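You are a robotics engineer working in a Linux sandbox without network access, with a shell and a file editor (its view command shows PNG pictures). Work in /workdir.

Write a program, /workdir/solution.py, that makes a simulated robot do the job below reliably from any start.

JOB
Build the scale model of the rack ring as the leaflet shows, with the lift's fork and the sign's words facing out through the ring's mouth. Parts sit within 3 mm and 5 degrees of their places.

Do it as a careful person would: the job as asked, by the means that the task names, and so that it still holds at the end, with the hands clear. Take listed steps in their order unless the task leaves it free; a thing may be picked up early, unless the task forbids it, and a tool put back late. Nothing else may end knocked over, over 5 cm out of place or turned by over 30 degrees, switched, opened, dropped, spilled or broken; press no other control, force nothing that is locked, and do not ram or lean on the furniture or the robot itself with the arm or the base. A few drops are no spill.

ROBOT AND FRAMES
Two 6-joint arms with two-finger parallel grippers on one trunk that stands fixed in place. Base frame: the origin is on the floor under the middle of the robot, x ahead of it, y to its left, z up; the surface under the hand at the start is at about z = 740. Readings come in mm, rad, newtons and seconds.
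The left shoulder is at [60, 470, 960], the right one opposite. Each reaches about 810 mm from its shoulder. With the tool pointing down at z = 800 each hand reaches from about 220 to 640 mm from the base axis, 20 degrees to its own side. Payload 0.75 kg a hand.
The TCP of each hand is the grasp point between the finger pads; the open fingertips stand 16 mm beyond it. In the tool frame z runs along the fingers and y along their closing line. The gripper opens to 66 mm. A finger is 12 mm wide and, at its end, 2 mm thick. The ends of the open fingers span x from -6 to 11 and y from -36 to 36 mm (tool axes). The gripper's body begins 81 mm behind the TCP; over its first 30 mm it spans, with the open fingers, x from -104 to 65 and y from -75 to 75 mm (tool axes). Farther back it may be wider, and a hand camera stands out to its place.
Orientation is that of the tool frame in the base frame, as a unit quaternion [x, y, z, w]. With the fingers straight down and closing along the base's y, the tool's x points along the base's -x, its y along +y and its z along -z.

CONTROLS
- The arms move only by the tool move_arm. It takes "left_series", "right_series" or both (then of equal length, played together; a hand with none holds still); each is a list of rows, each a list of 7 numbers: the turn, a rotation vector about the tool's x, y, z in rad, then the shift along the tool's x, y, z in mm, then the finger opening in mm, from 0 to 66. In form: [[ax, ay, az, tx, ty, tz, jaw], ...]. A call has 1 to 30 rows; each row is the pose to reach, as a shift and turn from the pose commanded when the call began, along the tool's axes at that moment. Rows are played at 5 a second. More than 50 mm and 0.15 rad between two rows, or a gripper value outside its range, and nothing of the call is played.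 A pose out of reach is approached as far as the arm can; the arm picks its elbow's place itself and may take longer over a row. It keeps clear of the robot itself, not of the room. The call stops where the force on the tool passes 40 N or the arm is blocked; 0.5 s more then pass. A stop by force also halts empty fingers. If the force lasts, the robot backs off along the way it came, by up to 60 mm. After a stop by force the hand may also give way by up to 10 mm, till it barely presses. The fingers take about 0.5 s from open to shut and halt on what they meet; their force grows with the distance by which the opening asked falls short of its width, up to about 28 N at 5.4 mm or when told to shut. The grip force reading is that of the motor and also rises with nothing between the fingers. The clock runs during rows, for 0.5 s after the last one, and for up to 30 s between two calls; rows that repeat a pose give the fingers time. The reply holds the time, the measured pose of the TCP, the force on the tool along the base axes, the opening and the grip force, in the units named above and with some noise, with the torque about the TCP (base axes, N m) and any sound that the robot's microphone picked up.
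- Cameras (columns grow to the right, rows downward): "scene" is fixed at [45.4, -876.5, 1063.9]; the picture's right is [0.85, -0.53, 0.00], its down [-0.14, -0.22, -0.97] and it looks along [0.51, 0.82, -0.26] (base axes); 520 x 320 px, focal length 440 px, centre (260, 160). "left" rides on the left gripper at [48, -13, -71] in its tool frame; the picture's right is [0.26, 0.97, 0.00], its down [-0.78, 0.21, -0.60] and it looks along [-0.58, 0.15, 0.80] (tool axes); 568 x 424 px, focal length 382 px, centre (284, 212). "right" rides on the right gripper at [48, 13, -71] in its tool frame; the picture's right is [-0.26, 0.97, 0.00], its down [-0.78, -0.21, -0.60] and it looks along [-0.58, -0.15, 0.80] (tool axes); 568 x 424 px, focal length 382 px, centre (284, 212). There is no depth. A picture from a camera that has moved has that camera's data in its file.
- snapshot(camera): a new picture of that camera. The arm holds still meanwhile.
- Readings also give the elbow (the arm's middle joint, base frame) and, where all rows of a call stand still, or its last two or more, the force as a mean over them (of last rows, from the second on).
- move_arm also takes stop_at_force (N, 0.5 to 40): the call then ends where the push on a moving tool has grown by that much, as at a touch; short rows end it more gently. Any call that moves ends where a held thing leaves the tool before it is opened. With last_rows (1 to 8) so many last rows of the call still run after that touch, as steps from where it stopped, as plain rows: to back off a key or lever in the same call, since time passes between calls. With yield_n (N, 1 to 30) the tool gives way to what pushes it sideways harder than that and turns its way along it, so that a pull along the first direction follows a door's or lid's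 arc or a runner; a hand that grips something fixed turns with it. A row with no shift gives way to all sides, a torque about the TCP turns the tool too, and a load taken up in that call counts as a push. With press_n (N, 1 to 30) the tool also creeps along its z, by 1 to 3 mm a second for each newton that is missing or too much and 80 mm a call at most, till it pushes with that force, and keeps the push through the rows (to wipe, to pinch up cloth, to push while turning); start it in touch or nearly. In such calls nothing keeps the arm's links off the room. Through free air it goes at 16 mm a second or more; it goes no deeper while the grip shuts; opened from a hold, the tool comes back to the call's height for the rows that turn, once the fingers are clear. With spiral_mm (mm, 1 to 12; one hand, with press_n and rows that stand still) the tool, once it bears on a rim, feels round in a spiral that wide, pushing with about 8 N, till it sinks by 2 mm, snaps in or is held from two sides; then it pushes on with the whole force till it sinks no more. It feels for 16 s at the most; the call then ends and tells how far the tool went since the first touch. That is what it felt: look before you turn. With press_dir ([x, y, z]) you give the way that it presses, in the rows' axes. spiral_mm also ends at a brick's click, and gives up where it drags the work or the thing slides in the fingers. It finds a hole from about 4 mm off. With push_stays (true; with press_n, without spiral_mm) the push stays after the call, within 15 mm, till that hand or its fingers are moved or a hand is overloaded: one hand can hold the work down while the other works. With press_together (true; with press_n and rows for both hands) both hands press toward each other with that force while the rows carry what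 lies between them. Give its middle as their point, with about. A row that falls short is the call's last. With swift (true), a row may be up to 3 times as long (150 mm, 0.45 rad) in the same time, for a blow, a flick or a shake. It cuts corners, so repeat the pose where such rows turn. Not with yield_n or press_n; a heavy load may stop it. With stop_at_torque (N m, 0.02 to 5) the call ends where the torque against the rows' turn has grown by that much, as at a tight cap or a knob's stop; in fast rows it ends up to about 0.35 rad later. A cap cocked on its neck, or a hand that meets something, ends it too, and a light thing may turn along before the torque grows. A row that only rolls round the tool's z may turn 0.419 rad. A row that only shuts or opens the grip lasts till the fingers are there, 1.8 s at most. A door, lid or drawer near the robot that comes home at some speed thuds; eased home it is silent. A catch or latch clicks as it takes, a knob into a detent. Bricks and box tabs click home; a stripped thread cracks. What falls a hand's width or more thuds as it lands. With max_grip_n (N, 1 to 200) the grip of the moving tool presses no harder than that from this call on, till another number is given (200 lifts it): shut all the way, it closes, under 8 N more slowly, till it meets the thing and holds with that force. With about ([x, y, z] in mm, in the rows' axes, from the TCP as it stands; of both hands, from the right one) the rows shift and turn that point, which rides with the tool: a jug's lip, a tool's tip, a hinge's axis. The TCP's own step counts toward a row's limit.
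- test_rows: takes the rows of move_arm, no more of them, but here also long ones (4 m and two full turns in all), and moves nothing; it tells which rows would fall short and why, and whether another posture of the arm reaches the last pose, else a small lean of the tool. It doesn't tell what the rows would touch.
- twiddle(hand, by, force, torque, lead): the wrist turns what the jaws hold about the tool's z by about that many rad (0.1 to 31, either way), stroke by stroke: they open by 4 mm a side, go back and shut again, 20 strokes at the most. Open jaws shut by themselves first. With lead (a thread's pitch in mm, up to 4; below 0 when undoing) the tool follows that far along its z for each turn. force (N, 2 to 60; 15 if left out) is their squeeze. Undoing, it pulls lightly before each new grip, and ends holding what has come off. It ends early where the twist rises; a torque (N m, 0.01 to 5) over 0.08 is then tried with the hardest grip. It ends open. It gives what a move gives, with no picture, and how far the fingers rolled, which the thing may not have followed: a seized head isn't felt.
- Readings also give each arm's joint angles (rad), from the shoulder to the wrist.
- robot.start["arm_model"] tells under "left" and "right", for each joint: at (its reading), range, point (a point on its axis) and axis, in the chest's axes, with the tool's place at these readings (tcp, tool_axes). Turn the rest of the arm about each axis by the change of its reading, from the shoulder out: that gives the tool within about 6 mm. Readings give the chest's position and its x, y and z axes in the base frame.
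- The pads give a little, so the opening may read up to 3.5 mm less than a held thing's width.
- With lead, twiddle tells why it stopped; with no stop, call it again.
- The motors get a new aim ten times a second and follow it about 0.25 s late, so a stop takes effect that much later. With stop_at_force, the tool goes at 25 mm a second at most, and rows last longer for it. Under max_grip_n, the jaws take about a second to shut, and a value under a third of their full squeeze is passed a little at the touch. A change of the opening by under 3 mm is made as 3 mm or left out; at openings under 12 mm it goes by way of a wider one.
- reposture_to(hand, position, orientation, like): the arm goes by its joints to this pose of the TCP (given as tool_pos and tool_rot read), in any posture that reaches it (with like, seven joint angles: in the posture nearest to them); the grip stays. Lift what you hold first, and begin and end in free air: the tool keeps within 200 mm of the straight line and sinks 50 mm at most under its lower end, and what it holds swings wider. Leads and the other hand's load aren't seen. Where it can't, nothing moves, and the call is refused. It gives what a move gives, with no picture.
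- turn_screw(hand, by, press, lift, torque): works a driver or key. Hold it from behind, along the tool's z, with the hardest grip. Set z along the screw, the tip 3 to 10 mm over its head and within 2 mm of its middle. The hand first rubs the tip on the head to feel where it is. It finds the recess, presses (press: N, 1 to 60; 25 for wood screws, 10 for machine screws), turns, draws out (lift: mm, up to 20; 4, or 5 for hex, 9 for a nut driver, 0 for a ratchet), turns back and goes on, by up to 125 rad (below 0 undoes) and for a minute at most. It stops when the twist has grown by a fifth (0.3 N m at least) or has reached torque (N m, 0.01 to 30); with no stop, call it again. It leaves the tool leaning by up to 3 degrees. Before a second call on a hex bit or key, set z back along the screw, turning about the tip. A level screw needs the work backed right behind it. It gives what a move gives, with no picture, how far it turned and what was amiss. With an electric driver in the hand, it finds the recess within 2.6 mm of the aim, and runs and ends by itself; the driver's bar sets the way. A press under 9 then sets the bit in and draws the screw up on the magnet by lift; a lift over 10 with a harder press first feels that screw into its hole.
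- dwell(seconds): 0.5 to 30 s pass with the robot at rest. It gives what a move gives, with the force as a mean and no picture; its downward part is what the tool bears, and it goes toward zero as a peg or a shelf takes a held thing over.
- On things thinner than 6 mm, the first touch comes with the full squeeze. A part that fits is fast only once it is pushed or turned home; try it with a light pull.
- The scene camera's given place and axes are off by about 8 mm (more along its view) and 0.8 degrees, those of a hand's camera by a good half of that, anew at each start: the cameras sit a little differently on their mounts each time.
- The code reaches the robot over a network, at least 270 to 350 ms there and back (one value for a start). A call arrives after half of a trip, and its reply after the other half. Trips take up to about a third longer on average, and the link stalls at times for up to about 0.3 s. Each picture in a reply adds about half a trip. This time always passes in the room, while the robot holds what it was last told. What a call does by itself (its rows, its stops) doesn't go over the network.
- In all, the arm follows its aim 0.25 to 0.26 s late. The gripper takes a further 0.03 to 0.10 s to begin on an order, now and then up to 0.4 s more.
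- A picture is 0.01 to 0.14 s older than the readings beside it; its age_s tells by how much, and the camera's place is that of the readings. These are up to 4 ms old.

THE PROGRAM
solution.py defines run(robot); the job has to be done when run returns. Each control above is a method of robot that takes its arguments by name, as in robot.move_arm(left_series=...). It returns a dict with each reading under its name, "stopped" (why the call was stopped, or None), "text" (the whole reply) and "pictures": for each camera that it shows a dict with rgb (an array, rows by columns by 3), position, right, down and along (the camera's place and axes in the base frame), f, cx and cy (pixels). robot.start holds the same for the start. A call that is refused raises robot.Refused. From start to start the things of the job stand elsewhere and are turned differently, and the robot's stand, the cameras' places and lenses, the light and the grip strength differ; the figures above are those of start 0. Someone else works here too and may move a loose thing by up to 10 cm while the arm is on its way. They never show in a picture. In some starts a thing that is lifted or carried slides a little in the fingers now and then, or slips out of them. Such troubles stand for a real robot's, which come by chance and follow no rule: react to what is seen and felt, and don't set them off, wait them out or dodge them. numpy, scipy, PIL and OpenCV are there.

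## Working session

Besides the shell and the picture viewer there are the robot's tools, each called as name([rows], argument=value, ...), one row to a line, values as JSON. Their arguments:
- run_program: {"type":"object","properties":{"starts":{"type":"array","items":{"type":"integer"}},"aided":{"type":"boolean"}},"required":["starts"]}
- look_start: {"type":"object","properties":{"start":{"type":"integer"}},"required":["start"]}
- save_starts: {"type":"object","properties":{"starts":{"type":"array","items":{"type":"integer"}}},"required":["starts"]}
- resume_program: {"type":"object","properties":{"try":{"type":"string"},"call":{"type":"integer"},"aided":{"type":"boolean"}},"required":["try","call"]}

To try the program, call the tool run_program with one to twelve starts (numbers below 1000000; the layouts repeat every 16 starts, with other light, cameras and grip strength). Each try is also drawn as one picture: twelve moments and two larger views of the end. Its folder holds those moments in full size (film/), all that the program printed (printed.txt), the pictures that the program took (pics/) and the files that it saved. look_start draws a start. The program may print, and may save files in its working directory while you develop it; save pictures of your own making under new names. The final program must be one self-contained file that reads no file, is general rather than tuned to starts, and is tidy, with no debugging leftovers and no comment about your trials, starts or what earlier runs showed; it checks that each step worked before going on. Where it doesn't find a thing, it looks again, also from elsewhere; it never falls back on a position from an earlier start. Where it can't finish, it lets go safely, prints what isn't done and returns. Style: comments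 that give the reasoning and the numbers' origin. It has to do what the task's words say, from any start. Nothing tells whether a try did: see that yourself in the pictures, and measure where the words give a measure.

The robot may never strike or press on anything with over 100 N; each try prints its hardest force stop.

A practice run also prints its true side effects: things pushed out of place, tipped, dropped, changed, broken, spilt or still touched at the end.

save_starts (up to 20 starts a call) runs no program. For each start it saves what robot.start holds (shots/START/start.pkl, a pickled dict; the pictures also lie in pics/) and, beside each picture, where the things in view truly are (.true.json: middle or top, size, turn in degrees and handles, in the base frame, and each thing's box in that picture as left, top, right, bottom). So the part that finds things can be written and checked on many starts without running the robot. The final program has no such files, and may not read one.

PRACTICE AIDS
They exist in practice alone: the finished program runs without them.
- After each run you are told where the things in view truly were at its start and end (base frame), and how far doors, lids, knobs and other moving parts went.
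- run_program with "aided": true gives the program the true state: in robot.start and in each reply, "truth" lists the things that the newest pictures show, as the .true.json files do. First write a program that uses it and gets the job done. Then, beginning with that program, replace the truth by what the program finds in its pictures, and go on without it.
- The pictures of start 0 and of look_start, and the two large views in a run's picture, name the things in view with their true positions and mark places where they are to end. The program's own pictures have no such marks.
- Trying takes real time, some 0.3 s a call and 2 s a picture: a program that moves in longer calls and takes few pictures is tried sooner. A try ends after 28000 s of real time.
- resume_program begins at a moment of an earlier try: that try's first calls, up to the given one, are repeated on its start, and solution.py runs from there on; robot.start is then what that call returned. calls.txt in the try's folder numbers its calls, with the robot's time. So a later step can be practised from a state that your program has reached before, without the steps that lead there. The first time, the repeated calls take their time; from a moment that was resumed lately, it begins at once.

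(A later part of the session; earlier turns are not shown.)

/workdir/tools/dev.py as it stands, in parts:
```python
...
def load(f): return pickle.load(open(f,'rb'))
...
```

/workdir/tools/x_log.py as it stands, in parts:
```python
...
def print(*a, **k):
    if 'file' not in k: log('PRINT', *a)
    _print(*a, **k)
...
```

run_program(starts=[13,0,1,2,5,7], aided=true)

```text
start 13: the program ran to its end; ended at 1392 s after 906 calls; force stops 0; side effects: none; picture: runs/028_start13/film.png
truly, at the start (base frame, mm): model board middle [453.0, -14.0, 750.0], turned -95.0 degrees; red footed rack section middle [436.0, 440.0, 800.0], turned -163.0 degrees; rack section middle [302.0, 361.0, 794.0], turned 68.0 degrees; rack section middle [416.0, 271.0, 794.0], turned -97.0 degrees; rack section middle [557.0, 229.0, 794.0], turned 22.0 degrees; green footed rack section middle [640.0, -381.0, 800.0], turned -35.0 degrees; model pedestal middle [446.0, -289.0, 753.0], turned 169.0 degrees; model lift mast middle [507.0, -230.0, 788.0], turned -90.0 degrees; model lift fork middle [362.0, -205.0, 749.0], turned 111.0 degrees; model bin middle [264.0, -94.0, 748.0], turned 177.0 degrees; model tie beam middle [374.0, -419.0, 744.0], turned -88.0 degrees; model sign middle [569.0, -230.0, 760.0], turned -90.0 degrees
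truly, at the end (base frame, mm): model board middle [453.0, -13.0, 750.0], turned -95.0 degrees; red footed rack section middle [411.0, 77.0, 812.0], turned 26.0 degrees; rack section middle [496.0, -104.0, 806.0], turned -154.0 degrees; rack section middle [553.0, -22.0, 806.0], turned -94.0 degrees; rack section middle [510.0, 69.0, 806.0], turned -34.0 degrees; green footed rack section middle [397.0, -96.0, 812.0], turned 145.0 degrees; model pedestal middle [454.0, -13.0, 765.0], turned 86.0 degrees; model lift mast middle [452.0, -13.0, 807.0], turned -94.0 degrees; model lift fork middle [430.0, -11.0, 809.0], turned -94.0 degrees; model bin middle [415.0, -10.0, 809.0], turned -94.0 degrees; model tie beam middle [375.0, -7.0, 864.0], turned 86.0 degrees; model sign middle [375.0, -7.0, 878.0], turned -94.0 degrees
The model is built.

start 0: the program ran to its end; ended at 1426 s after 926 calls; force stops 0; side effects: none; picture: runs/028_start0/film.png
truly, at the start (base frame, mm): model board middle [454.0, -16.0, 750.0], turned -177.0 degrees; red footed rack section middle [361.0, 467.0, 800.0], turned -127.0 degrees; rack section middle [359.0, 260.0, 794.0], turned -23.0 degrees; rack section middle [545.0, 402.0, 794.0], turned -11.0 degrees; rack section middle [508.0, 233.0, 794.0], turned -138.0 degrees; green footed rack section middle [610.0, -384.0, 800.0], turned 82.0 degrees; model pedestal middle [506.0, -443.0, 753.0], turned 34.0 degrees; model lift mast middle [507.0, -230.0, 788.0], turned -90.0 degrees; model lift fork middle [655.0, -236.0, 749.0], turned -9.0 degrees; model bin middle [373.0, -389.0, 748.0], turned 45.0 degrees; model tie beam middle [353.0, -275.0, 744.0], turned -161.0 degrees; model sign middle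 [569.0, -230.0, 760.0], turned -90.0 degrees; leaflet middle [732.0, 82.0, 873.0], turned -89.0 degrees
truly, at the end (base frame, mm): model board middle [454.0, -16.0, 750.0], turned -177.0 degrees; red footed rack section middle [538.0, 38.0, 812.0], turned -57.0 degrees; rack section middle [459.0, -116.0, 806.0], turned -177.0 degrees; rack section middle [543.0, -61.0, 806.0], turned -117.0 degrees; rack section middle [370.0, -71.0, 806.0], turned 123.0 degrees; green footed rack section middle [365.0, 29.0, 812.0], turned 62.0 degrees; model pedestal middle [454.0, -16.0, 765.0], turned 3.0 degrees; model lift mast middle [454.0, -14.0, 807.0], turned -177.0 degrees; model lift fork middle [454.0, 8.0, 809.0], turned -177.0 degrees; model bin middle [454.0, 22.0, 809.0], turned 3.0 degrees; model tie beam middle [451.0, 63.0, 864.0], turned 3.0 degrees; model sign middle [451.0, 63.0, 878.0], turned -177.0 degrees
Trouble: no clear way for the right arm.
The model is built.

start 1: the program ran to its end; ended at 1615 s after 1154 calls; force stops 0; side effects: none; picture: runs/028_start1/film.png
truly, at the start (base frame, mm): model board middle [483.0, -40.0, 750.0], turned -90.0 degrees; red footed rack section middle [460.0, 390.0, 800.0], turned 104.0 degrees; rack section middle [382.0, 197.0, 794.0], turned 159.0 degrees; rack section middle [524.0, 181.0, 794.0], turned -86.0 degrees; rack section middle [668.0, 302.0, 794.0], turned 103.0 degrees; green footed rack section middle [661.0, -394.0, 800.0], turned 167.0 degrees; model pedestal middle [476.0, -268.0, 753.0], turned 25.0 degrees; model lift mast middle [557.0, -280.0, 788.0], turned -90.0 degrees; model lift fork middle [381.0, -249.0, 749.0], turned 141.0 degrees; model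 bin middle [670.0, -150.0, 748.0], turned 164.0 degrees; model tie beam middle [400.0, -421.0, 744.0], turned -34.0 degrees; model sign middle [619.0, -280.0, 760.0], turned -90.0 degrees
truly, at the end (base frame, mm): model board middle [483.0, -40.0, 750.0], turned -90.0 degrees; red footed rack section middle [433.0, 46.0, 812.0], turned 29.0 degrees; rack section middle [583.0, -41.0, 806.0], turned -90.0 degrees; rack section middle [532.0, -127.0, 806.0], turned -150.0 degrees; rack section middle [533.0, 47.0, 806.0], turned -29.0 degrees; green footed rack section middle [433.0, -126.0, 812.0], turned 150.0 degrees; model pedestal middle [483.0, -40.0, 765.0], turned 90.0 degrees; model lift mast middle [481.0, -40.0, 807.0], turned -90.0 degrees; model lift fork middle [459.0, -39.0, 809.0], turned -90.0 degrees; model bin middle [444.0, -39.0, 809.0], turned -89.0 degrees; model tie beam middle [402.0, -39.0, 864.0], turned 90.0 degrees; model sign middle [402.0, -38.0, 878.0], turned -90.0 degrees
Trouble: the fingers didn't get round the bin.
Trouble: the fingers didn't get round the bin.
Trouble: the fingers didn't get round the plain rack section 2.
The model is built.

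start 2: the program ran to its end; ended at 1733 s after 1123 calls; force stops 0; side effects: none; picture: runs/028_start2/film.png
truly, at the start (base frame, mm): model board middle [517.0, 50.0, 750.0], turned -96.0 degrees; red footed rack section middle [535.0, 527.0, 800.0], turned -122.0 degrees; rack section middle [371.0, 437.0, 794.0], turned 74.0 degrees; rack section middle [486.0, 306.0, 794.0], turned -61.0 degrees; rack section middle [664.0, 321.0, 794.0], turned -175.0 degrees; green footed rack section middle [646.0, -343.0, 800.0], turned 5.0 degrees; model pedestal middle [404.0, -461.0, 753.0], turned -64.0 degrees; model lift mast middle [557.0, -180.0, 788.0], turned -90.0 degrees; model lift fork middle [750.0, -246.0, 749.0], turned 121.0 degrees; model bin middle [500.0, -147.0, 748.0], turned 2.0 degrees; model tie beam middle [385.0, -315.0, 744.0], turned 89.0 degrees; model sign middle [619.0, -180.0, 760.0], turned -90.0 degrees
truly, at the end (base frame, mm): model board middle [517.0, 50.0, 750.0], turned -96.0 degrees; red footed rack section middle [476.0, 142.0, 812.0], turned 25.0 degrees; rack section middle [616.0, 40.0, 806.0], turned -95.0 degrees; rack section middle [558.0, -41.0, 806.0], turned -156.0 degrees; rack section middle [576.0, 132.0, 806.0], turned -36.0 degrees; green footed rack section middle [458.0, -30.0, 812.0], turned 144.0 degrees; model pedestal middle [517.0, 50.0, 765.0], turned 83.0 degrees; model lift mast middle [515.0, 50.0, 807.0], turned -7.0 degrees; model lift fork middle [493.0, 53.0, 809.0], turned -97.0 degrees; model bin middle [478.0, 56.0, 809.0], turned -97.0 degrees; model tie beam middle [438.0, 59.0, 864.0], turned -96.0 degrees; model sign middle [438.0, 60.0, 878.0], turned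 -96.0 degrees
Trouble: the sign isn't where it was.
Trouble: the sign isn't where it was.
The model is built.

start 5: the program ran to its end; ended at 1677 s after 1202 calls; force stops 0; side effects: none; picture: runs/028_start5/film.png
truly, at the start (base frame, mm): model board middle [380.0, -64.0, 750.0], turned -9.0 degrees; red footed rack section middle [434.0, 270.0, 800.0], turned 145.0 degrees; rack section middle [279.0, 293.0, 794.0], turned 147.0 degrees; rack section middle [392.0, 161.0, 794.0], turned -174.0 degrees; rack section middle [642.0, 150.0, 794.0], turned 94.0 degrees; green footed rack section middle [541.0, -521.0, 800.0], turned 126.0 degrees; model pedestal middle [327.0, -290.0, 753.0], turned -150.0 degrees; model lift mast middle [457.0, -280.0, 788.0], turned -90.0 degrees; model lift fork middle [284.0, -369.0, 749.0], turned -136.0 degrees; model bin middle [251.0, -296.0, 748.0], turned -179.0 degrees; model tie beam middle [330.0, -567.0, 744.0], turned 11.0 degrees; model sign middle [519.0, -280.0, 760.0], turned -90.0 degrees; leaflet middle [723.0, -164.0, 873.0], turned -93.0 degrees
truly, at the end (base frame, mm): model board middle [380.0, -64.0, 750.0], turned -9.0 degrees; red footed rack section middle [287.0, -100.0, 812.0], turned 112.0 degrees; rack section middle [395.0, 35.0, 806.0], turned -9.0 degrees; rack section middle [474.0, -28.0, 806.0], turned -68.0 degrees; rack section middle [302.0, -2.0, 806.0], turned 51.0 degrees; green footed rack section middle [458.0, -127.0, 812.0], turned -129.0 degrees; model pedestal middle [380.0, -64.0, 765.0], turned 81.0 degrees; model lift mast middle [380.0, -66.0, 807.0], turned -9.0 degrees; model lift fork middle [377.0, -88.0, 809.0], turned -9.0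 degrees; model bin middle [375.0, -103.0, 809.0], turned -9.0 degrees; model tie beam middle [369.0, -143.0, 864.0], turned -10.0 degrees; model sign middle [369.0, -143.0, 878.0], turned -10.0 degrees
Trouble: no clear way for the left arm.
Trouble: no clear way for the left arm.
Trouble: no clear way for the left arm.
Trouble: the sign wouldn't go in.
The model is built.

start 7: the program ran to its end; ended at 2217 s after 1510 calls; force stops 0; side effects: none; picture: runs/028_start7/film.png
truly, at the start (base frame, mm): model board middle [544.0, 36.0, 750.0], turned -91.0 degrees; red footed rack section middle [402.0, 559.0, 800.0], turned 94.0 degrees; rack section middle [419.0, 308.0, 794.0], turned 144.0 degrees; rack section middle [591.0, 279.0, 794.0], turned 160.0 degrees; rack section middle [590.0, 439.0, 794.0], turned -119.0 degrees; green footed rack section middle [680.0, -369.0, 800.0], turned 104.0 degrees; model pedestal middle [578.0, -309.0, 753.0], turned -11.0 degrees; model lift mast middle [557.0, -180.0, 788.0], turned -90.0 degrees; model lift fork middle [373.0, -236.0, 749.0], turned 162.0 degrees; model bin middle [391.0, -344.0, 748.0], turned -162.0 degrees; model tie beam middle [485.0, -415.0, 744.0], turned 121.0 degrees; model sign middle [619.0, -180.0, 760.0], turned -90.0 degrees
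truly, at the end (base frame, mm): model board middle [544.0, 36.0, 750.0], turned -91.0 degrees; red footed rack section middle [496.0, 124.0, 812.0], turned 30.0 degrees; rack section middle [592.0, -51.0, 806.0], turned -151.0 degrees; rack section middle [644.0, 34.0, 806.0], turned -91.0 degrees; rack section middle [595.0, 122.0, 806.0], turned -31.0 degrees; green footed rack section middle [493.0, -50.0, 812.0], turned 148.0 degrees; model pedestal middle [544.0, 36.0, 765.0], turned -1.0 degrees; model lift mast middle [542.0, 36.0, 807.0], turned -91.0 degrees; model lift fork middle [520.0, 36.0, 809.0], turned -91.0 degrees; model bin middle [505.0, 36.0, 809.0], turned -91.0 degrees; model tie beam middle [464.0, 37.0, 864.0], turned -91.0 degrees; model sign middle [464.0, 37.0, 878.0], turned -91.0 degrees
Trouble: the plain rack section 2 isn't where it was.
Trouble: the fingers didn't get round the plain rack section 2.
Trouble: the fingers didn't get round the green-footed rack section.
Trouble: the fingers didn't get round the tie beam.
Trouble: the fingers didn't get round the tie beam.
Trouble: the fingers didn't get round the tie beam.
Trouble: the fingers didn't get round the tie beam.
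Trouble: the fingers didn't get round the tie beam.
Trouble: the fingers didn't get round the tie beam.
Trouble: the fingers didn't get round the tie beam.
Trouble: the fingers didn't get round the tie beam.
The sign isn't in its place.
The model is built.
```

View /workdir/runs/028_start2/film.png

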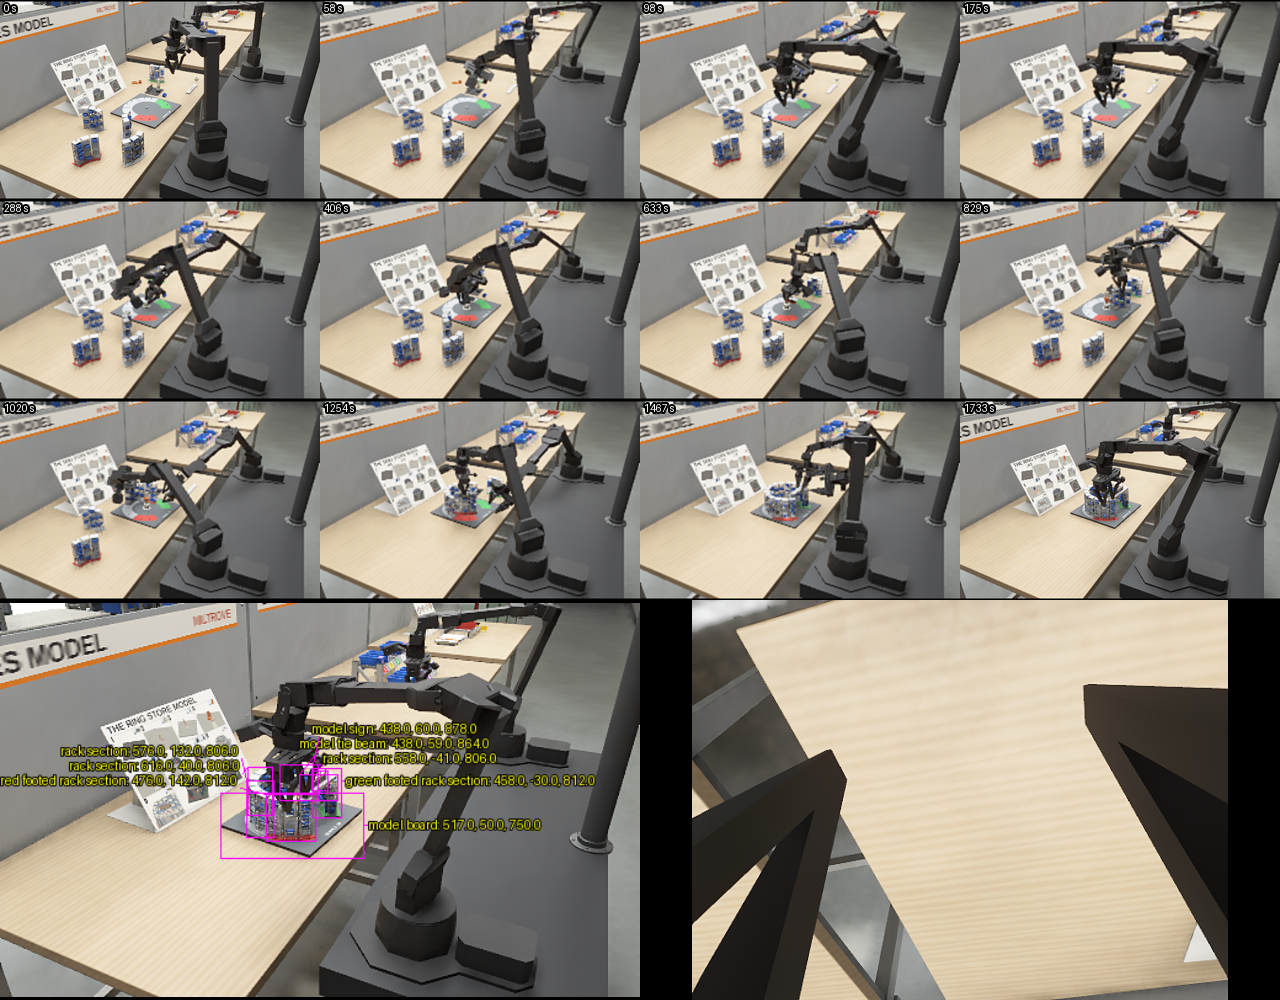

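```bash
cd /workdir && for s in 13 0 1 2 5 7; do echo == $s; grep -E "SITS|AMISS|HEARD|STOPPED|END|READ SIGN" runs/028_start$s/log.txt | cut -c1-170 | grep -vE "SITS.*True" ; done; ls runs/028_start2 | head -30 | tr '\n' ' '
```

```text
== 13
[367 595s] SITS bin False [ 0.2  -1.38  0.03 -0.9  -2.52 -3.12]
[810 1242s] READ SIGN True -90
[904 1385s] READ SIGN True -95
[906 1392s] END real 1333 s 191 pictures
== 0
[821 1264s] READ SIGN True -90
[924 1417s] READ SIGN True -176
[926 1426s] END real 1420 s 194 pictures
== 1
[435 641s] SITS bin False [ 0.04 -0.74  1.29 -0.44 -2.23 -3.19]
[1062 1473s] READ SIGN True -91
[1152 1606s] READ SIGN True -92
[1154 1615s] END real 1563 s 223 pictures
== 2
[977 1510s] READ SIGN True -90
[1122 1728s] READ SIGN True -95
[1123 1732s] END real 1686 s 211 pictures
== 5
[809 1220s] READ SIGN True -90
[1171 1616s] SITS tie beam False [-1.71  0.69 -1.    1.94  1.91 -1.88]
[1200 1670s] READ SIGN True -9
[1202 1677s] END real 1708 s 228 pictures
== 7
[1291 1888s] SITS tie beam False [-0.23  0.21 -0.38 -3.59 -0.32 -0.25]
[1297 1897s] SITS tie beam False [ 0.17 -0.12 -0.36 -3.17 -0.18  0.24]
[1306 1914s] READ SIGN True -90
[1405 2039s] SITS sign False [ 1.99  1.3  -0.19 -1.33  2.27  1.66]
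[1411 2048s] SITS sign False [ 1.26  2.96  0.2  -2.78  1.42  3.13]
[1417 2056s] SITS sign False [-0.42  4.6  -0.31 -2.68  0.97  3.83]
[1425 2076s] SITS sign False [ 1.02  4.93 -0.53 -2.44  1.72  3.93]
[1508 2209s] READ SIGN True -93
[1510 2216s] END real 2043 s 273 pictures
calls.txt cp_172_mast.pkl cp_241_fork.pkl cp_275_fork.pkl cp_307_fork.pkl cp_384_bin.pkl cp_415_bin.pkl cp_481_right.pkl cp_509_right.pkl cp_581_back.pkl cp_661_left.pkl cp_694_left.pkl cp_753_red.pkl cp_832_green.pkl cp_88_pedestal.pkl cp_910_tiebeam.pkl cp_974_sign.pkl cp_984_sign.pkl cp_988_sign.pkl film film.png log.txt m_001.pkl m_002.pkl m_003.pkl m_004.pkl m_005.pkl m_006.pkl m_007.pkl m_008.pkl 
```

```bash
cd /workdir && cat > /tmp/t20.py <<'E'
import pickle,glob,sys
for r in sys.argv[1:]:
    fs=sorted(glob.glob(f'runs/{r}/m_*.pkl'))
    seen={}
    for f in fs[-5:]:
        for t in pickle.load(open(f,'rb'))['truth']:
            seen[t.get('name',t.get('what'))+str(t.get('id',''))]=t
    print(r)
    for k,t in seen.items():
        if any(w in k for w in ('fork','bin','mast','sign','beam','board')): print('  ',{a:b for a,b in t.items() if a not in('box','boxes')})
E
python /tmp/t20.py 028_start2 | cut -c1-400; for s in 13 0 1 2 5 7; do grep travel runs/028_start$s/log.txt | tail -2 | cut -c1-80; done
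```

```text
028_start2
   {'name': 'model board', 'centre': [517.0, 50.0, 750.0], 'size': [280.0, 280.0, 20.0], 'yaw': -96.0, 'tilt': 0, 'foot_top_z': [740.0, 760.0]}
   {'name': 'model lift mast', 'centre': [515.0, 50.0, 807.0], 'size': [18.0, 18.0, 88.0], 'yaw': -7.0, 'tilt': 3, 'foot_top_z': [763.0, 852.0]}
   {'name': 'model lift fork', 'centre': [493.0, 53.0, 809.0], 'size': [26.0, 64.0, 18.0], 'yaw': -97.0, 'tilt': 5, 'foot_top_z': [797.0, 820.0]}
   {'name': 'model bin', 'centre': [478.0, 56.0, 809.0], 'size': [20.0, 30.0, 16.0], 'yaw': -97.0, 'tilt': 5, 'foot_top_z': [800.0, 818.0]}
   {'name': 'model tie beam', 'centre': [438.0, 59.0, 864.0], 'size': [151.0, 22.0, 9.0], 'yaw': -96.0, 'tilt': 0, 'foot_top_z': [860.0, 869.0]}
   {'name': 'model sign', 'centre': [438.0, 60.0, 878.0], 'size': [80.0, 3.0, 32.0], 'yaw': -96.0, 'tilt': 0, 'foot_top_z': [862.0, 894.0]}
[905 1389s]   travel left to [ 329.36  399.76 1010.44] miss [-0.25 -0.09 -0.06 -
[906 1392s]   travel right to [ 330.37 -399.52 1012.15] miss [ 0.11 -0.3  -0.12 
[925 1423s]   travel left to [ 330.34  399.45 1011.89] miss [-0.36 -0.18 -0.14  
[926 1426s]   travel right to [ 330.57 -399.34 1012.05] miss [ 0.05 -0.26  0.04 
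[1153 1612s]   travel left to [ 331.21  399.39 1011.22] miss [-0.25 -0.54  0.09 
[1154 1615s]   travel right to [ 328.88 -399.69 1011.5 ] miss [-0.02  0.02 -0.02
[1120 1727s]   travel left to [314.98  43.67 923.68] miss [-0.14 -0.04  0.17 -1.
[1123 1732s]   travel left to [ 330.05  398.99 1010.99] miss [ 0.14 -0.56  0.29 
[1201 1674s]   travel left to [ 329.07  398.17 1011.39] miss [-0.1  -0.14 -0.03 
[1202 1677s]   travel right to [ 329.09 -398.62 1011.31] miss [ 0.13 -0.2  -0.19
[1509 2213s]   travel left to [ 328.71  399.59 1012.43] miss [ 0.08 -0.21  0.16 
[1510 2216s]   travel right to [ 328.92 -401.6  1011.29] miss [ 0.17  0.04 -0.03
```

```bash
cd /workdir && cat src/i_bench.py src/g_world.py
```

```text
# ======================================================================================
# Getting about the bench
# ======================================================================================

MARGIN = 24.0  # mm kept clear in quick moves: sag, trailing and cut corners take up to about 15
POINTING_DOWN = pose(np.diag([-1.0, 1, -1]))


class NoWay(Trouble):
    """No clear route was found, so nothing has moved."""


def keep_out(outline, height):
    """A block of space that may hold something that hasn't been seen."""
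    shape = Shape(1e3)
    shape.prism(outline, 0, height)
    block = Thing("unseen", shape.done())
    block.T = shift(0, 0, TABLE)
    return block


class Bench:
    def __init__(self, robot):
        self.robot, self.things = robot, make_things()
        self.board = self.things["board"]
        self.filled = {"board": self.board}  # place: the part that has been put there
        self.arms = [Arm(robot, side) for side in SHOULDER]
        self.rng = np.random.default_rng(0)
        self.lost = {}  # thing: where it was last, and a block over all the room that it may now take up
        # No part is over 120 mm high; the leaflet, 265 mm high, stands at the back.
        self.unseen = [keep_out(rect(150, 1200, -900, 900), 135), keep_out(rect(600, 1200, -900, 900), 280)]

    def other(self, arm):
        return self.arms[arm is self.arms[0]]

    def holder_of(self, thing):
        return next((arm for arm in self.arms if arm.load is thing), None)

    def known(self):
        return [thing for thing in self.things.values() if thing.T is not None]

    def obstacles(self, *but):
        return [thing for thing in self.known() if thing not in but] + self.unseen + [block for _, block in self.lost.values()]

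    def balls(self, arm, Q=None):
        """An arm as an obstacle, swollen because the robot keeps its own distance from itself."""
        centres, radii, _ = arm_balls(arm.side, np.atleast_2d(arm.posture() if Q is None else Q), arm.jaw)
        return centres.reshape(-1, 3), np.tile(np.ceil(radii / 15) * 15 + 15, len(centres))

    def gaps(self, arm, Q, jaw, balls):
        load = carry(arm.hold, arm.load.dots) if arm.load else None
        return clearance(arm.side, Q, jaw, self.obstacles(arm.load), load, balls)

    def leg(self, arm, a, b):
        """Postures from a to b, straight in the joints; the wrist keeps a load upright where it can."""
        length = max(span(*forward(arm.side, np.array([a, b]))), 450 * np.abs(a - b).max())
        Q = np.linspace(a, b, 3 + int(length / 14))
        if arm.load:
            T = forward(arm.side, Q)
            up = (T @ arm.hold)[:, :3, 2]
            wanted = unit(np.linspace(up[0], up[-1], len(Q)))
            turns = unit(np.cross(up, wanted)) * np.arccos((up * wanted).sum(1).clip(-1, 1))[:, None]
            R = Rotation.from_rotvec(turns).as_matrix() @ T[:, :3, :3]
            level = inverse(arm.side, pose(R, wrist_of(T) + WRIST_TO_TCP * R[..., 2]))
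            if slack(level).min() > -0.06 and np.abs(np.diff(level, axis=0)).max() < 0.2:
                return level
        return Q

    def vias(self, arm, ends, scatter):
        """Postures to pass through: raised along the direct way, drawn back from its ends, and so many at random."""
        direct = self.leg(arm, *ends)
        bases = forward(arm.side, direct[np.linspace(0, len(direct) - 1, 4).astype(int)])
        raised = [shift(Z * up + back * unit((SHOULDER[arm.side] - T[:3, 3]) * [1, 1, 0])) @ T
                  for T in bases for up, back in ((45, 0), (90, 0), (140, 20), (200, 50), (90, 90), (170, 140), (30, 70))]
        backed = [shift(Z * up) @ T @ shift(-back * Z) for T in bases[[0, -1]] for back in (40, 100) for up in (0, 40)]
        random = self.rng.choice(ends, scatter) + self.rng.normal(size=(scatter, 6)) * self.rng.uniform(0.05, 0.4, (scatter, 1))
        Q = np.vstack([inverse(arm.side, np.array(raised + backed)), random, self.home(arm)])
        return Q[slack(Q) > 0]

    def route(self, arm, goal, jaw, margin):
        """The shortest clear chain of legs; None if there is none."""
        ends, balls = np.array([arm.posture(), goal]), self.balls(self.other(arm))
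        poses, room = forward(arm.side, ends), self.gaps(arm, ends, jaw, balls)

        def clear(Q):  # near the ends, where it is slow, the way may be as narrow as they are
            need = (room - 2 + (margin / 54) ** 2 * span(forward(arm.side, Q)[:, None], poses)).min(1)
            return self.gaps(arm, Q, jaw, balls) >= np.minimum(need, margin)

        vias = self.vias(arm, ends, 0 if margin == MARGIN else 120)
        nodes = np.vstack([ends, vias[clear(vias)]])
        T = forward(arm.side, nodes)
        cost = np.maximum(span(T[:, None], T), LEVER * np.abs(nodes[:, None] - nodes).max(-1)) + 120  # a stop's worth
        legs = {}
        for _ in range(150):
            length, before = shortest_path(cost, indices=0, return_predecessors=True)
            if not np.isfinite(length[1]):
                break
            chain = [1]
            while chain[0]:
                chain.insert(0, before[chain[0]])
            for i, j in zip(chain, chain[1:]):
                if (i, j) not in legs:
                    legs[i, j] = self.leg(arm, nodes[i], nodes[j])
                    if not clear(legs[i, j]).all():
                        cost[i, j] = np.inf
                        break
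            else:
                return [legs[step] for step in zip(chain, chain[1:])]
        return None

    def home(self, arm):
        """High over the arm's own side, out of the other's way."""
        return inverse(arm.side, shift(330, 0.85 * SHOULDER[arm.side][1], 1010) @ POINTING_DOWN)

    def travel(self, arm, goal, jaw=None, may_park=True):
        """Go to a posture, slowly where only a narrow way is found. The jaws shut at the start, or open at the end."""
        jaw, other = arm.jaw if jaw is None or arm.load else jaw, self.other(arm)
        narrow = min(jaw, arm.jaw)
        if may_park and clearance(arm.side, goal, jaw, [], other=self.balls(other), table=False)[0] < 0.5 * MARGIN:
            self.park(other)
        for margin, pace in ((MARGIN, 30 if arm.load else 37), (MARGIN / 2, 14)):
            legs = self.route(arm, goal, arm.width if arm.load else narrow, margin)
            if legs is None and may_park and self.park(other):
                legs = self.route(arm, goal, arm.width if arm.load else narrow, margin)
            if legs:
                Q = np.vstack([np.vstack([timed(arm.side, leg, pace), leg[-1]]) for leg in legs])
                return arm.play(Q, np.where(np.arange(len(Q)) < len(Q) - 3, narrow, jaw))
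        raise NoWay(f"no clear way for the {arm.side} arm")

    def park(self, arm):
        """Send an arm home; True if it had to move for that."""
        away = np.abs(arm.posture() - self.home(arm)).max() > 0.1
        if away:
            self.travel(arm, self.home(arm), may_park=False)
        return away

    def viewpoints(self, arm, target, distance, steepness, balls=None, most=150):
        """Clear postures that aim the arm's camera at a point, from within these distances and angles."""
        around, roll = self.rng.uniform(0, 2 * np.pi, (2, 4000))
        R = spin(2, around) @ spin(1, (90 + self.rng.uniform(*steepness, 4000)) * DEG) @ spin(2, roll)
        Q = inverse(arm.side, pose(R, target - self.rng.uniform(*distance, (4000, 1)) * R[..., 2]) @ inv(arm.mount))
        Q = Q[slack(Q) > 0.06][:4 * most]
        return Q[self.gaps(arm, Q, OPEN, balls) > MARGIN + 2][:most] if len(Q) else Q


# ======================================================================================
# The things on the table, their places in the model, and how they may be held
# ======================================================================================

SPARE = 12.0  # the jaws open so much wider than what they take
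BACK_OFF = 55.0  # how far back along its fingers a hand begins and ends a grasp
ASKEW = 20.0  # the drawback of a grasp that isn't square to the gripped faces


class Thing:
    """Something on the table. turns is the number of yaws that look alike."""

    def __init__(self, name, shape, turns=1):
        self.name, self.shape, self.outline, self.turns = name, shape, shape, turns  # a search goes by the outline
        self.T = None  # where it is taken to be; None while that isn't known
        self.floor = TABLE  # the height of what it stands on
        self.place = "board" if name == "board" else None  # the name of its place in the model
        self.base = self.seat = None  # once it is built in: what carries it, and its pose on that
        dots = np.vstack([shape.corners, shape.P])
        self.dots = dots[np.unique(np.round(dots / 7), axis=0, return_index=True)[1]]

    def move_to(self, T):
        self.T, self.seat = T, inv(self.base.T) @ T if self.base else None

    def alike(self):
        return [turn(Z * 2 * np.pi * k / self.turns) for k in range(self.turns)]


class Part(Thing):
    """holds: (point, closing direction, width, drawback) in its own frame.

    entry: offsets from its seat, through which it is brought in; at the last one it is lined up.
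    tips: two points of the features that mate; sink: how far those slide together.
    gate: how far off (as in Arm.misses) they may meet; about half of what their fit allows.
    slop: how loosely it sits in its place, as the spreads of a Var."""

    def __init__(self, name, shape, turns, holds, entry, tips, sink, gate, slop=(0.5, 0.5, 1.5, 0.9, 0.9, 0.5)):
        super().__init__(name, shape, turns)
        self.entry, self.tips = np.array(entry, float), np.array(tips, float)
        self.sink, self.gate, self.slop = sink, np.array(gate), slop
        self.grasps, self.widths, self.drawbacks = map(np.array, zip(*grasps_of(shape, holds)))
        self.steady = name not in ("mast", "sign")  # these two barely stand by themselves

    def ways_to_close(self, grasp, width):
        """The grasps to try in turn, till the fingers feel the width that goes with one."""
        return [(grasp, width)]


def grasps_of(shape, holds):
    """Tool poses in a part's frame in which the open hand is clear of it and both fingertips will meet it.

    They lean about the closing line. Some are also askew to the gripped faces, a last resort for reach."""
    half, lean, skew = grid((0, 180), within(75, 7.5), within(21, 7)).T
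    turns = spin(2, half * DEG) @ spin(1, lean * DEG) @ spin(0, skew * DEG)
    for point, closing, width, drawback in holds:
        R = np.c_[np.cross(closing, -Z), closing, -Z] @ turns
        balls, tips = hand_balls("left", width + SPARE), grid((-5, 5), (-0.5, 0.5), [3.85])
        rise = -3.85 - (R[:, 2] @ (tips * [1, width + SPARE, 1]).T).min(1)  # keeps the fingertips' lowest corner at its height
        pinch = pose(R, point + np.outer(rise, Z))
        way_in = pinch[:, None] @ shift(np.outer(np.linspace(0, -BACK_OFF, 5), Z) - PINCH)
        clear = (shape.distance(carry(way_in, balls[:, :3])) - balls[:, 3]).min((1, 2)) > 1.8
        meets = shape.distance(carry(pinch, tips * [0.8, 0.8 * width, 0.5])).reshape(-1, 2, 2).min(1).max(1) < 0
        for k in np.flatnonzero(clear & meets):
            yield way_in[k, 0], width, drawback + (lean[k] / 40) ** 2 + ASKEW * abs(skew[k]) / 7


class Section(Part):
    """A rack section. It is held across a bay, by the bin that juts out under the cap and by the rail behind that.

    The fingertips end 4 mm under this rail, since a tip at its height slips behind it and stays hooked."""

    def __init__(self, name, colour, pin_bay=None):
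        holds = [(carry(bay_frame(a), [0, PIN_RADIUS - 3.5, RACK_HEIGHT - 13]), bay_frame(a)[:3, 1], BAY_OUT - BAY_IN + 7,
                  abs(a) / 20) for a in BAYS]
        holes = at_height(arc(PEG_RADIUS, 100, 80, 1) - [0, RACK_RADIUS], 0)
        # Neighbours stand 2 mm apart, so a section comes down outside the ring and is moved in over its pegs.
        super().__init__(name, rack_shape(colour, pin_bay), 1, holds, [(0, 22, 40), (0, 22, 15), (0, 0, 13)],
                         holes, 8, (0.8, 0.8, 1, 0.7, 0.7))
        self.outline = rack_shape("grey", None)

    def ways_to_close(self, grasp, width):
        """A bay without that bin is held by its cap, with the fingertips 4 mm over the rail."""
        outward = unit((carry(grasp, PINCH) + [0, RACK_RADIUS, 0]) * [1, 1, 0])
        return [(grasp, width), (shift(3.5 * outward + 9.5 * Z) @ grasp, width - 7)]


def make_things():
    def pair(x, y=0):
        return [(-x, y, 0), (x, y, 0)]

    things = [
        Thing("board", board_shape()),
        Thing("leaflet", leaflet_shape()),
        Thing("holder", holder_shape()),
        Part("pedestal", pedestal_shape(), 4, [((0, 0, 17), rot(Z * a * DEG) @ X, 30, 0) for a in range(0, 180, 15)],
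             [(0, 0, 35), (0, 0, 13)], pair(6), 7, (1, 1, 1.2, 0.5, 0.5)),
        Part("mast", mast_shape(), 4, [((0, 0, 70), axis, 12, 0) for axis in (X, Y)],
             [(0, 0, 45), (0, 0, SOCKET_DEPTH + 6)], pair(6), SOCKET_DEPTH, (0.8, 0.8, 1, 0.7, 0.7), (2.5, 2.5, 2, 0.8, 0.8, 0.5)),
        Part("fork", fork_shape(), 1, [((0, SLEEVE_AT, 10), X, 20, 0), ((0, SLEEVE_AT, 14), Y, 20, 2), ((0, -12, 5.5), X, 26, 6)],
             [(0, 0, 78), (0, 0, 56)], pair(6, SLEEVE_AT), 50, (1, 1, 1, 0.7, 0.7), (2.5, 2.5, 2, 2.5, 2.5, 1.5)),
        Part("bin", bin_shape(), 2, [((0, 0, 12), X, 19, 0), ((0, 0, 12), Y, 29, 1)],
             [(0, 0, 35), (0, 0, 11)], pair(8), 1.3, (1.2, 1.2, 1, 0.6, 0.6), (2, 2, 2, 1.5, 1.5, 1)),
        Section("red-footed rack section", "red", 20),
        Section("green-footed rack section", "green", -20),
        *(Section(f"plain rack section {k}", "grey") for k in (1, 2, 3)),
        Part("tie beam", beam_shape(), 2, [((x, 0, 6), Y, 22, abs(x) / 50) for x in (0, -25, 25, -50, 50)],
             [(0, 0, 40), (0, 0, 18)], pair(67.55), 11, (1, 0.7, 0.35, 0.4, 0.4)),
        Part("sign", sign_shape(), 1, [((x, 0, 21), Y, 3, abs(x) / 25) for x in (0, -25, 25)],
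             [(0, 0, 35), (0, 0, SLOT_DEPTH + 6)], pair(40), SLOT_DEPTH, (1, 1, 0.35, 0.5, 0.3))]
    return {thing.name: thing for thing in things}


# The places in the leaflet's order, each with the places of what it rests on.
STEPS = {"pedestal": ["board"], "mast": ["pedestal"], "fork": ["mast"], "bin": ["fork"],
         "right": ["board"], "back": ["board"], "left": ["board"], "red": ["board"], "green": ["board"],
         "tie beam": ["red", "green"], "sign": ["tie beam"]}


def seat_of(place):
    """The pose on the board that belongs to a place."""
    mast = DECK + 26 - SOCKET_DEPTH
    across = PIN_RADIUS * np.sin(-50 * DEG)  # the top pins stand 50 degrees round from the board's x
    if place in FIELDS:
        return flat(0, 0, DECK, (FIELDS[place] - 90) * DEG) @ shift(0, RACK_RADIUS, 0)
    return shift({"board": (0, 0, 0), "pedestal": (0, 0, DECK), "mast": (0, 0, mast),
                  "fork": (0, -SLEEVE_AT, mast + COLLAR_TOP),
                  "bin": (0, TRAY_AT - SLEEVE_AT, mast + COLLAR_TOP + TRAY_FLOOR),
                  "tie beam": (0, across, DECK + RACK_HEIGHT),
                  "sign": (0, across, DECK + RACK_HEIGHT + 9 - SLOT_DEPTH)}[place])


def stand_shape():
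    """The robot's own slab and the columns under its shoulders."""
    s = Shape(1e3)
    s.prism(rect(-500, 172, -620, 620), 770, 835)
    for at in SHOULDER.values():
        s.prism(circle(75, 8) + at[:2], 835, 920)
    return s.done()


STAND = stand_shape()
FAR = 60.0  # gaps wider than this are all alike


def arm_balls(side, Q, jaw):
    """Centres and radii of the balls that stand for an arm and its hand, in each of the postures."""
    _, points, T = links(side, Q)
    hand = hand_balls(side, jaw)
    shoulder, elbow, wrist = (points[:, k, None] for k in (1, 2, 3))
    u = np.linspace(0, 1, 7)[:-1, None]
    limbs = np.concatenate([elbow + u * (wrist - elbow), elbow + u[1:4] * (shoulder - elbow)], 1)
    return np.concatenate([carry(T, hand[:, :3]), limbs], 1), np.r_[hand[:, 3], [42] * 9], T


def gaps_to(shape, T, centres, radii):
    """Per posture, the least gap between its balls and a shape that stands at T."""
    local = carry(inv(T), centres)
    low, high = shape.corners.min(0), shape.corners.max(0)
    near = np.maximum(low - local, local - high).max(-1) - radii < FAR
    gaps = np.full(near.shape, FAR)
    if near.any():
        gaps[near] = shape.distance(local[near]) - np.broadcast_to(radii, near.shape)[near]
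    return np.minimum(gaps.min(-1), FAR)


def clearance(side, Q, jaw, things, load=None, other=None, table=True):
    """Per posture, the least gap (mm) to the table, the stand, the things and the other arm's balls.

    load is a held thing's points in the tool's frame."""
    centres, radii, T = arm_balls(side, np.atleast_2d(Q), jaw)
    if load is not None:
        centres, radii = np.concatenate([centres, carry(T, load)], 1), np.r_[radii, np.zeros(len(load))]
    gaps = np.full(len(centres), FAR)
    if table:
        gaps = np.minimum((centres[..., 2] - radii).min(1) - TABLE, gaps_to(STAND, np.eye(4), centres, radii + 10))
    for thing in things:
        gaps = np.minimum(gaps, gaps_to(thing.shape, thing.T, centres, radii))
    if other is not None:
        for size in np.unique(other[1]):
            apart = cKDTree(other[0][other[1] == size]).query(centres, distance_upper_bound=size + 42 + FAR)[0]
            gaps = np.minimum(gaps, (apart - radii).min(1) - size)
    return gaps
```

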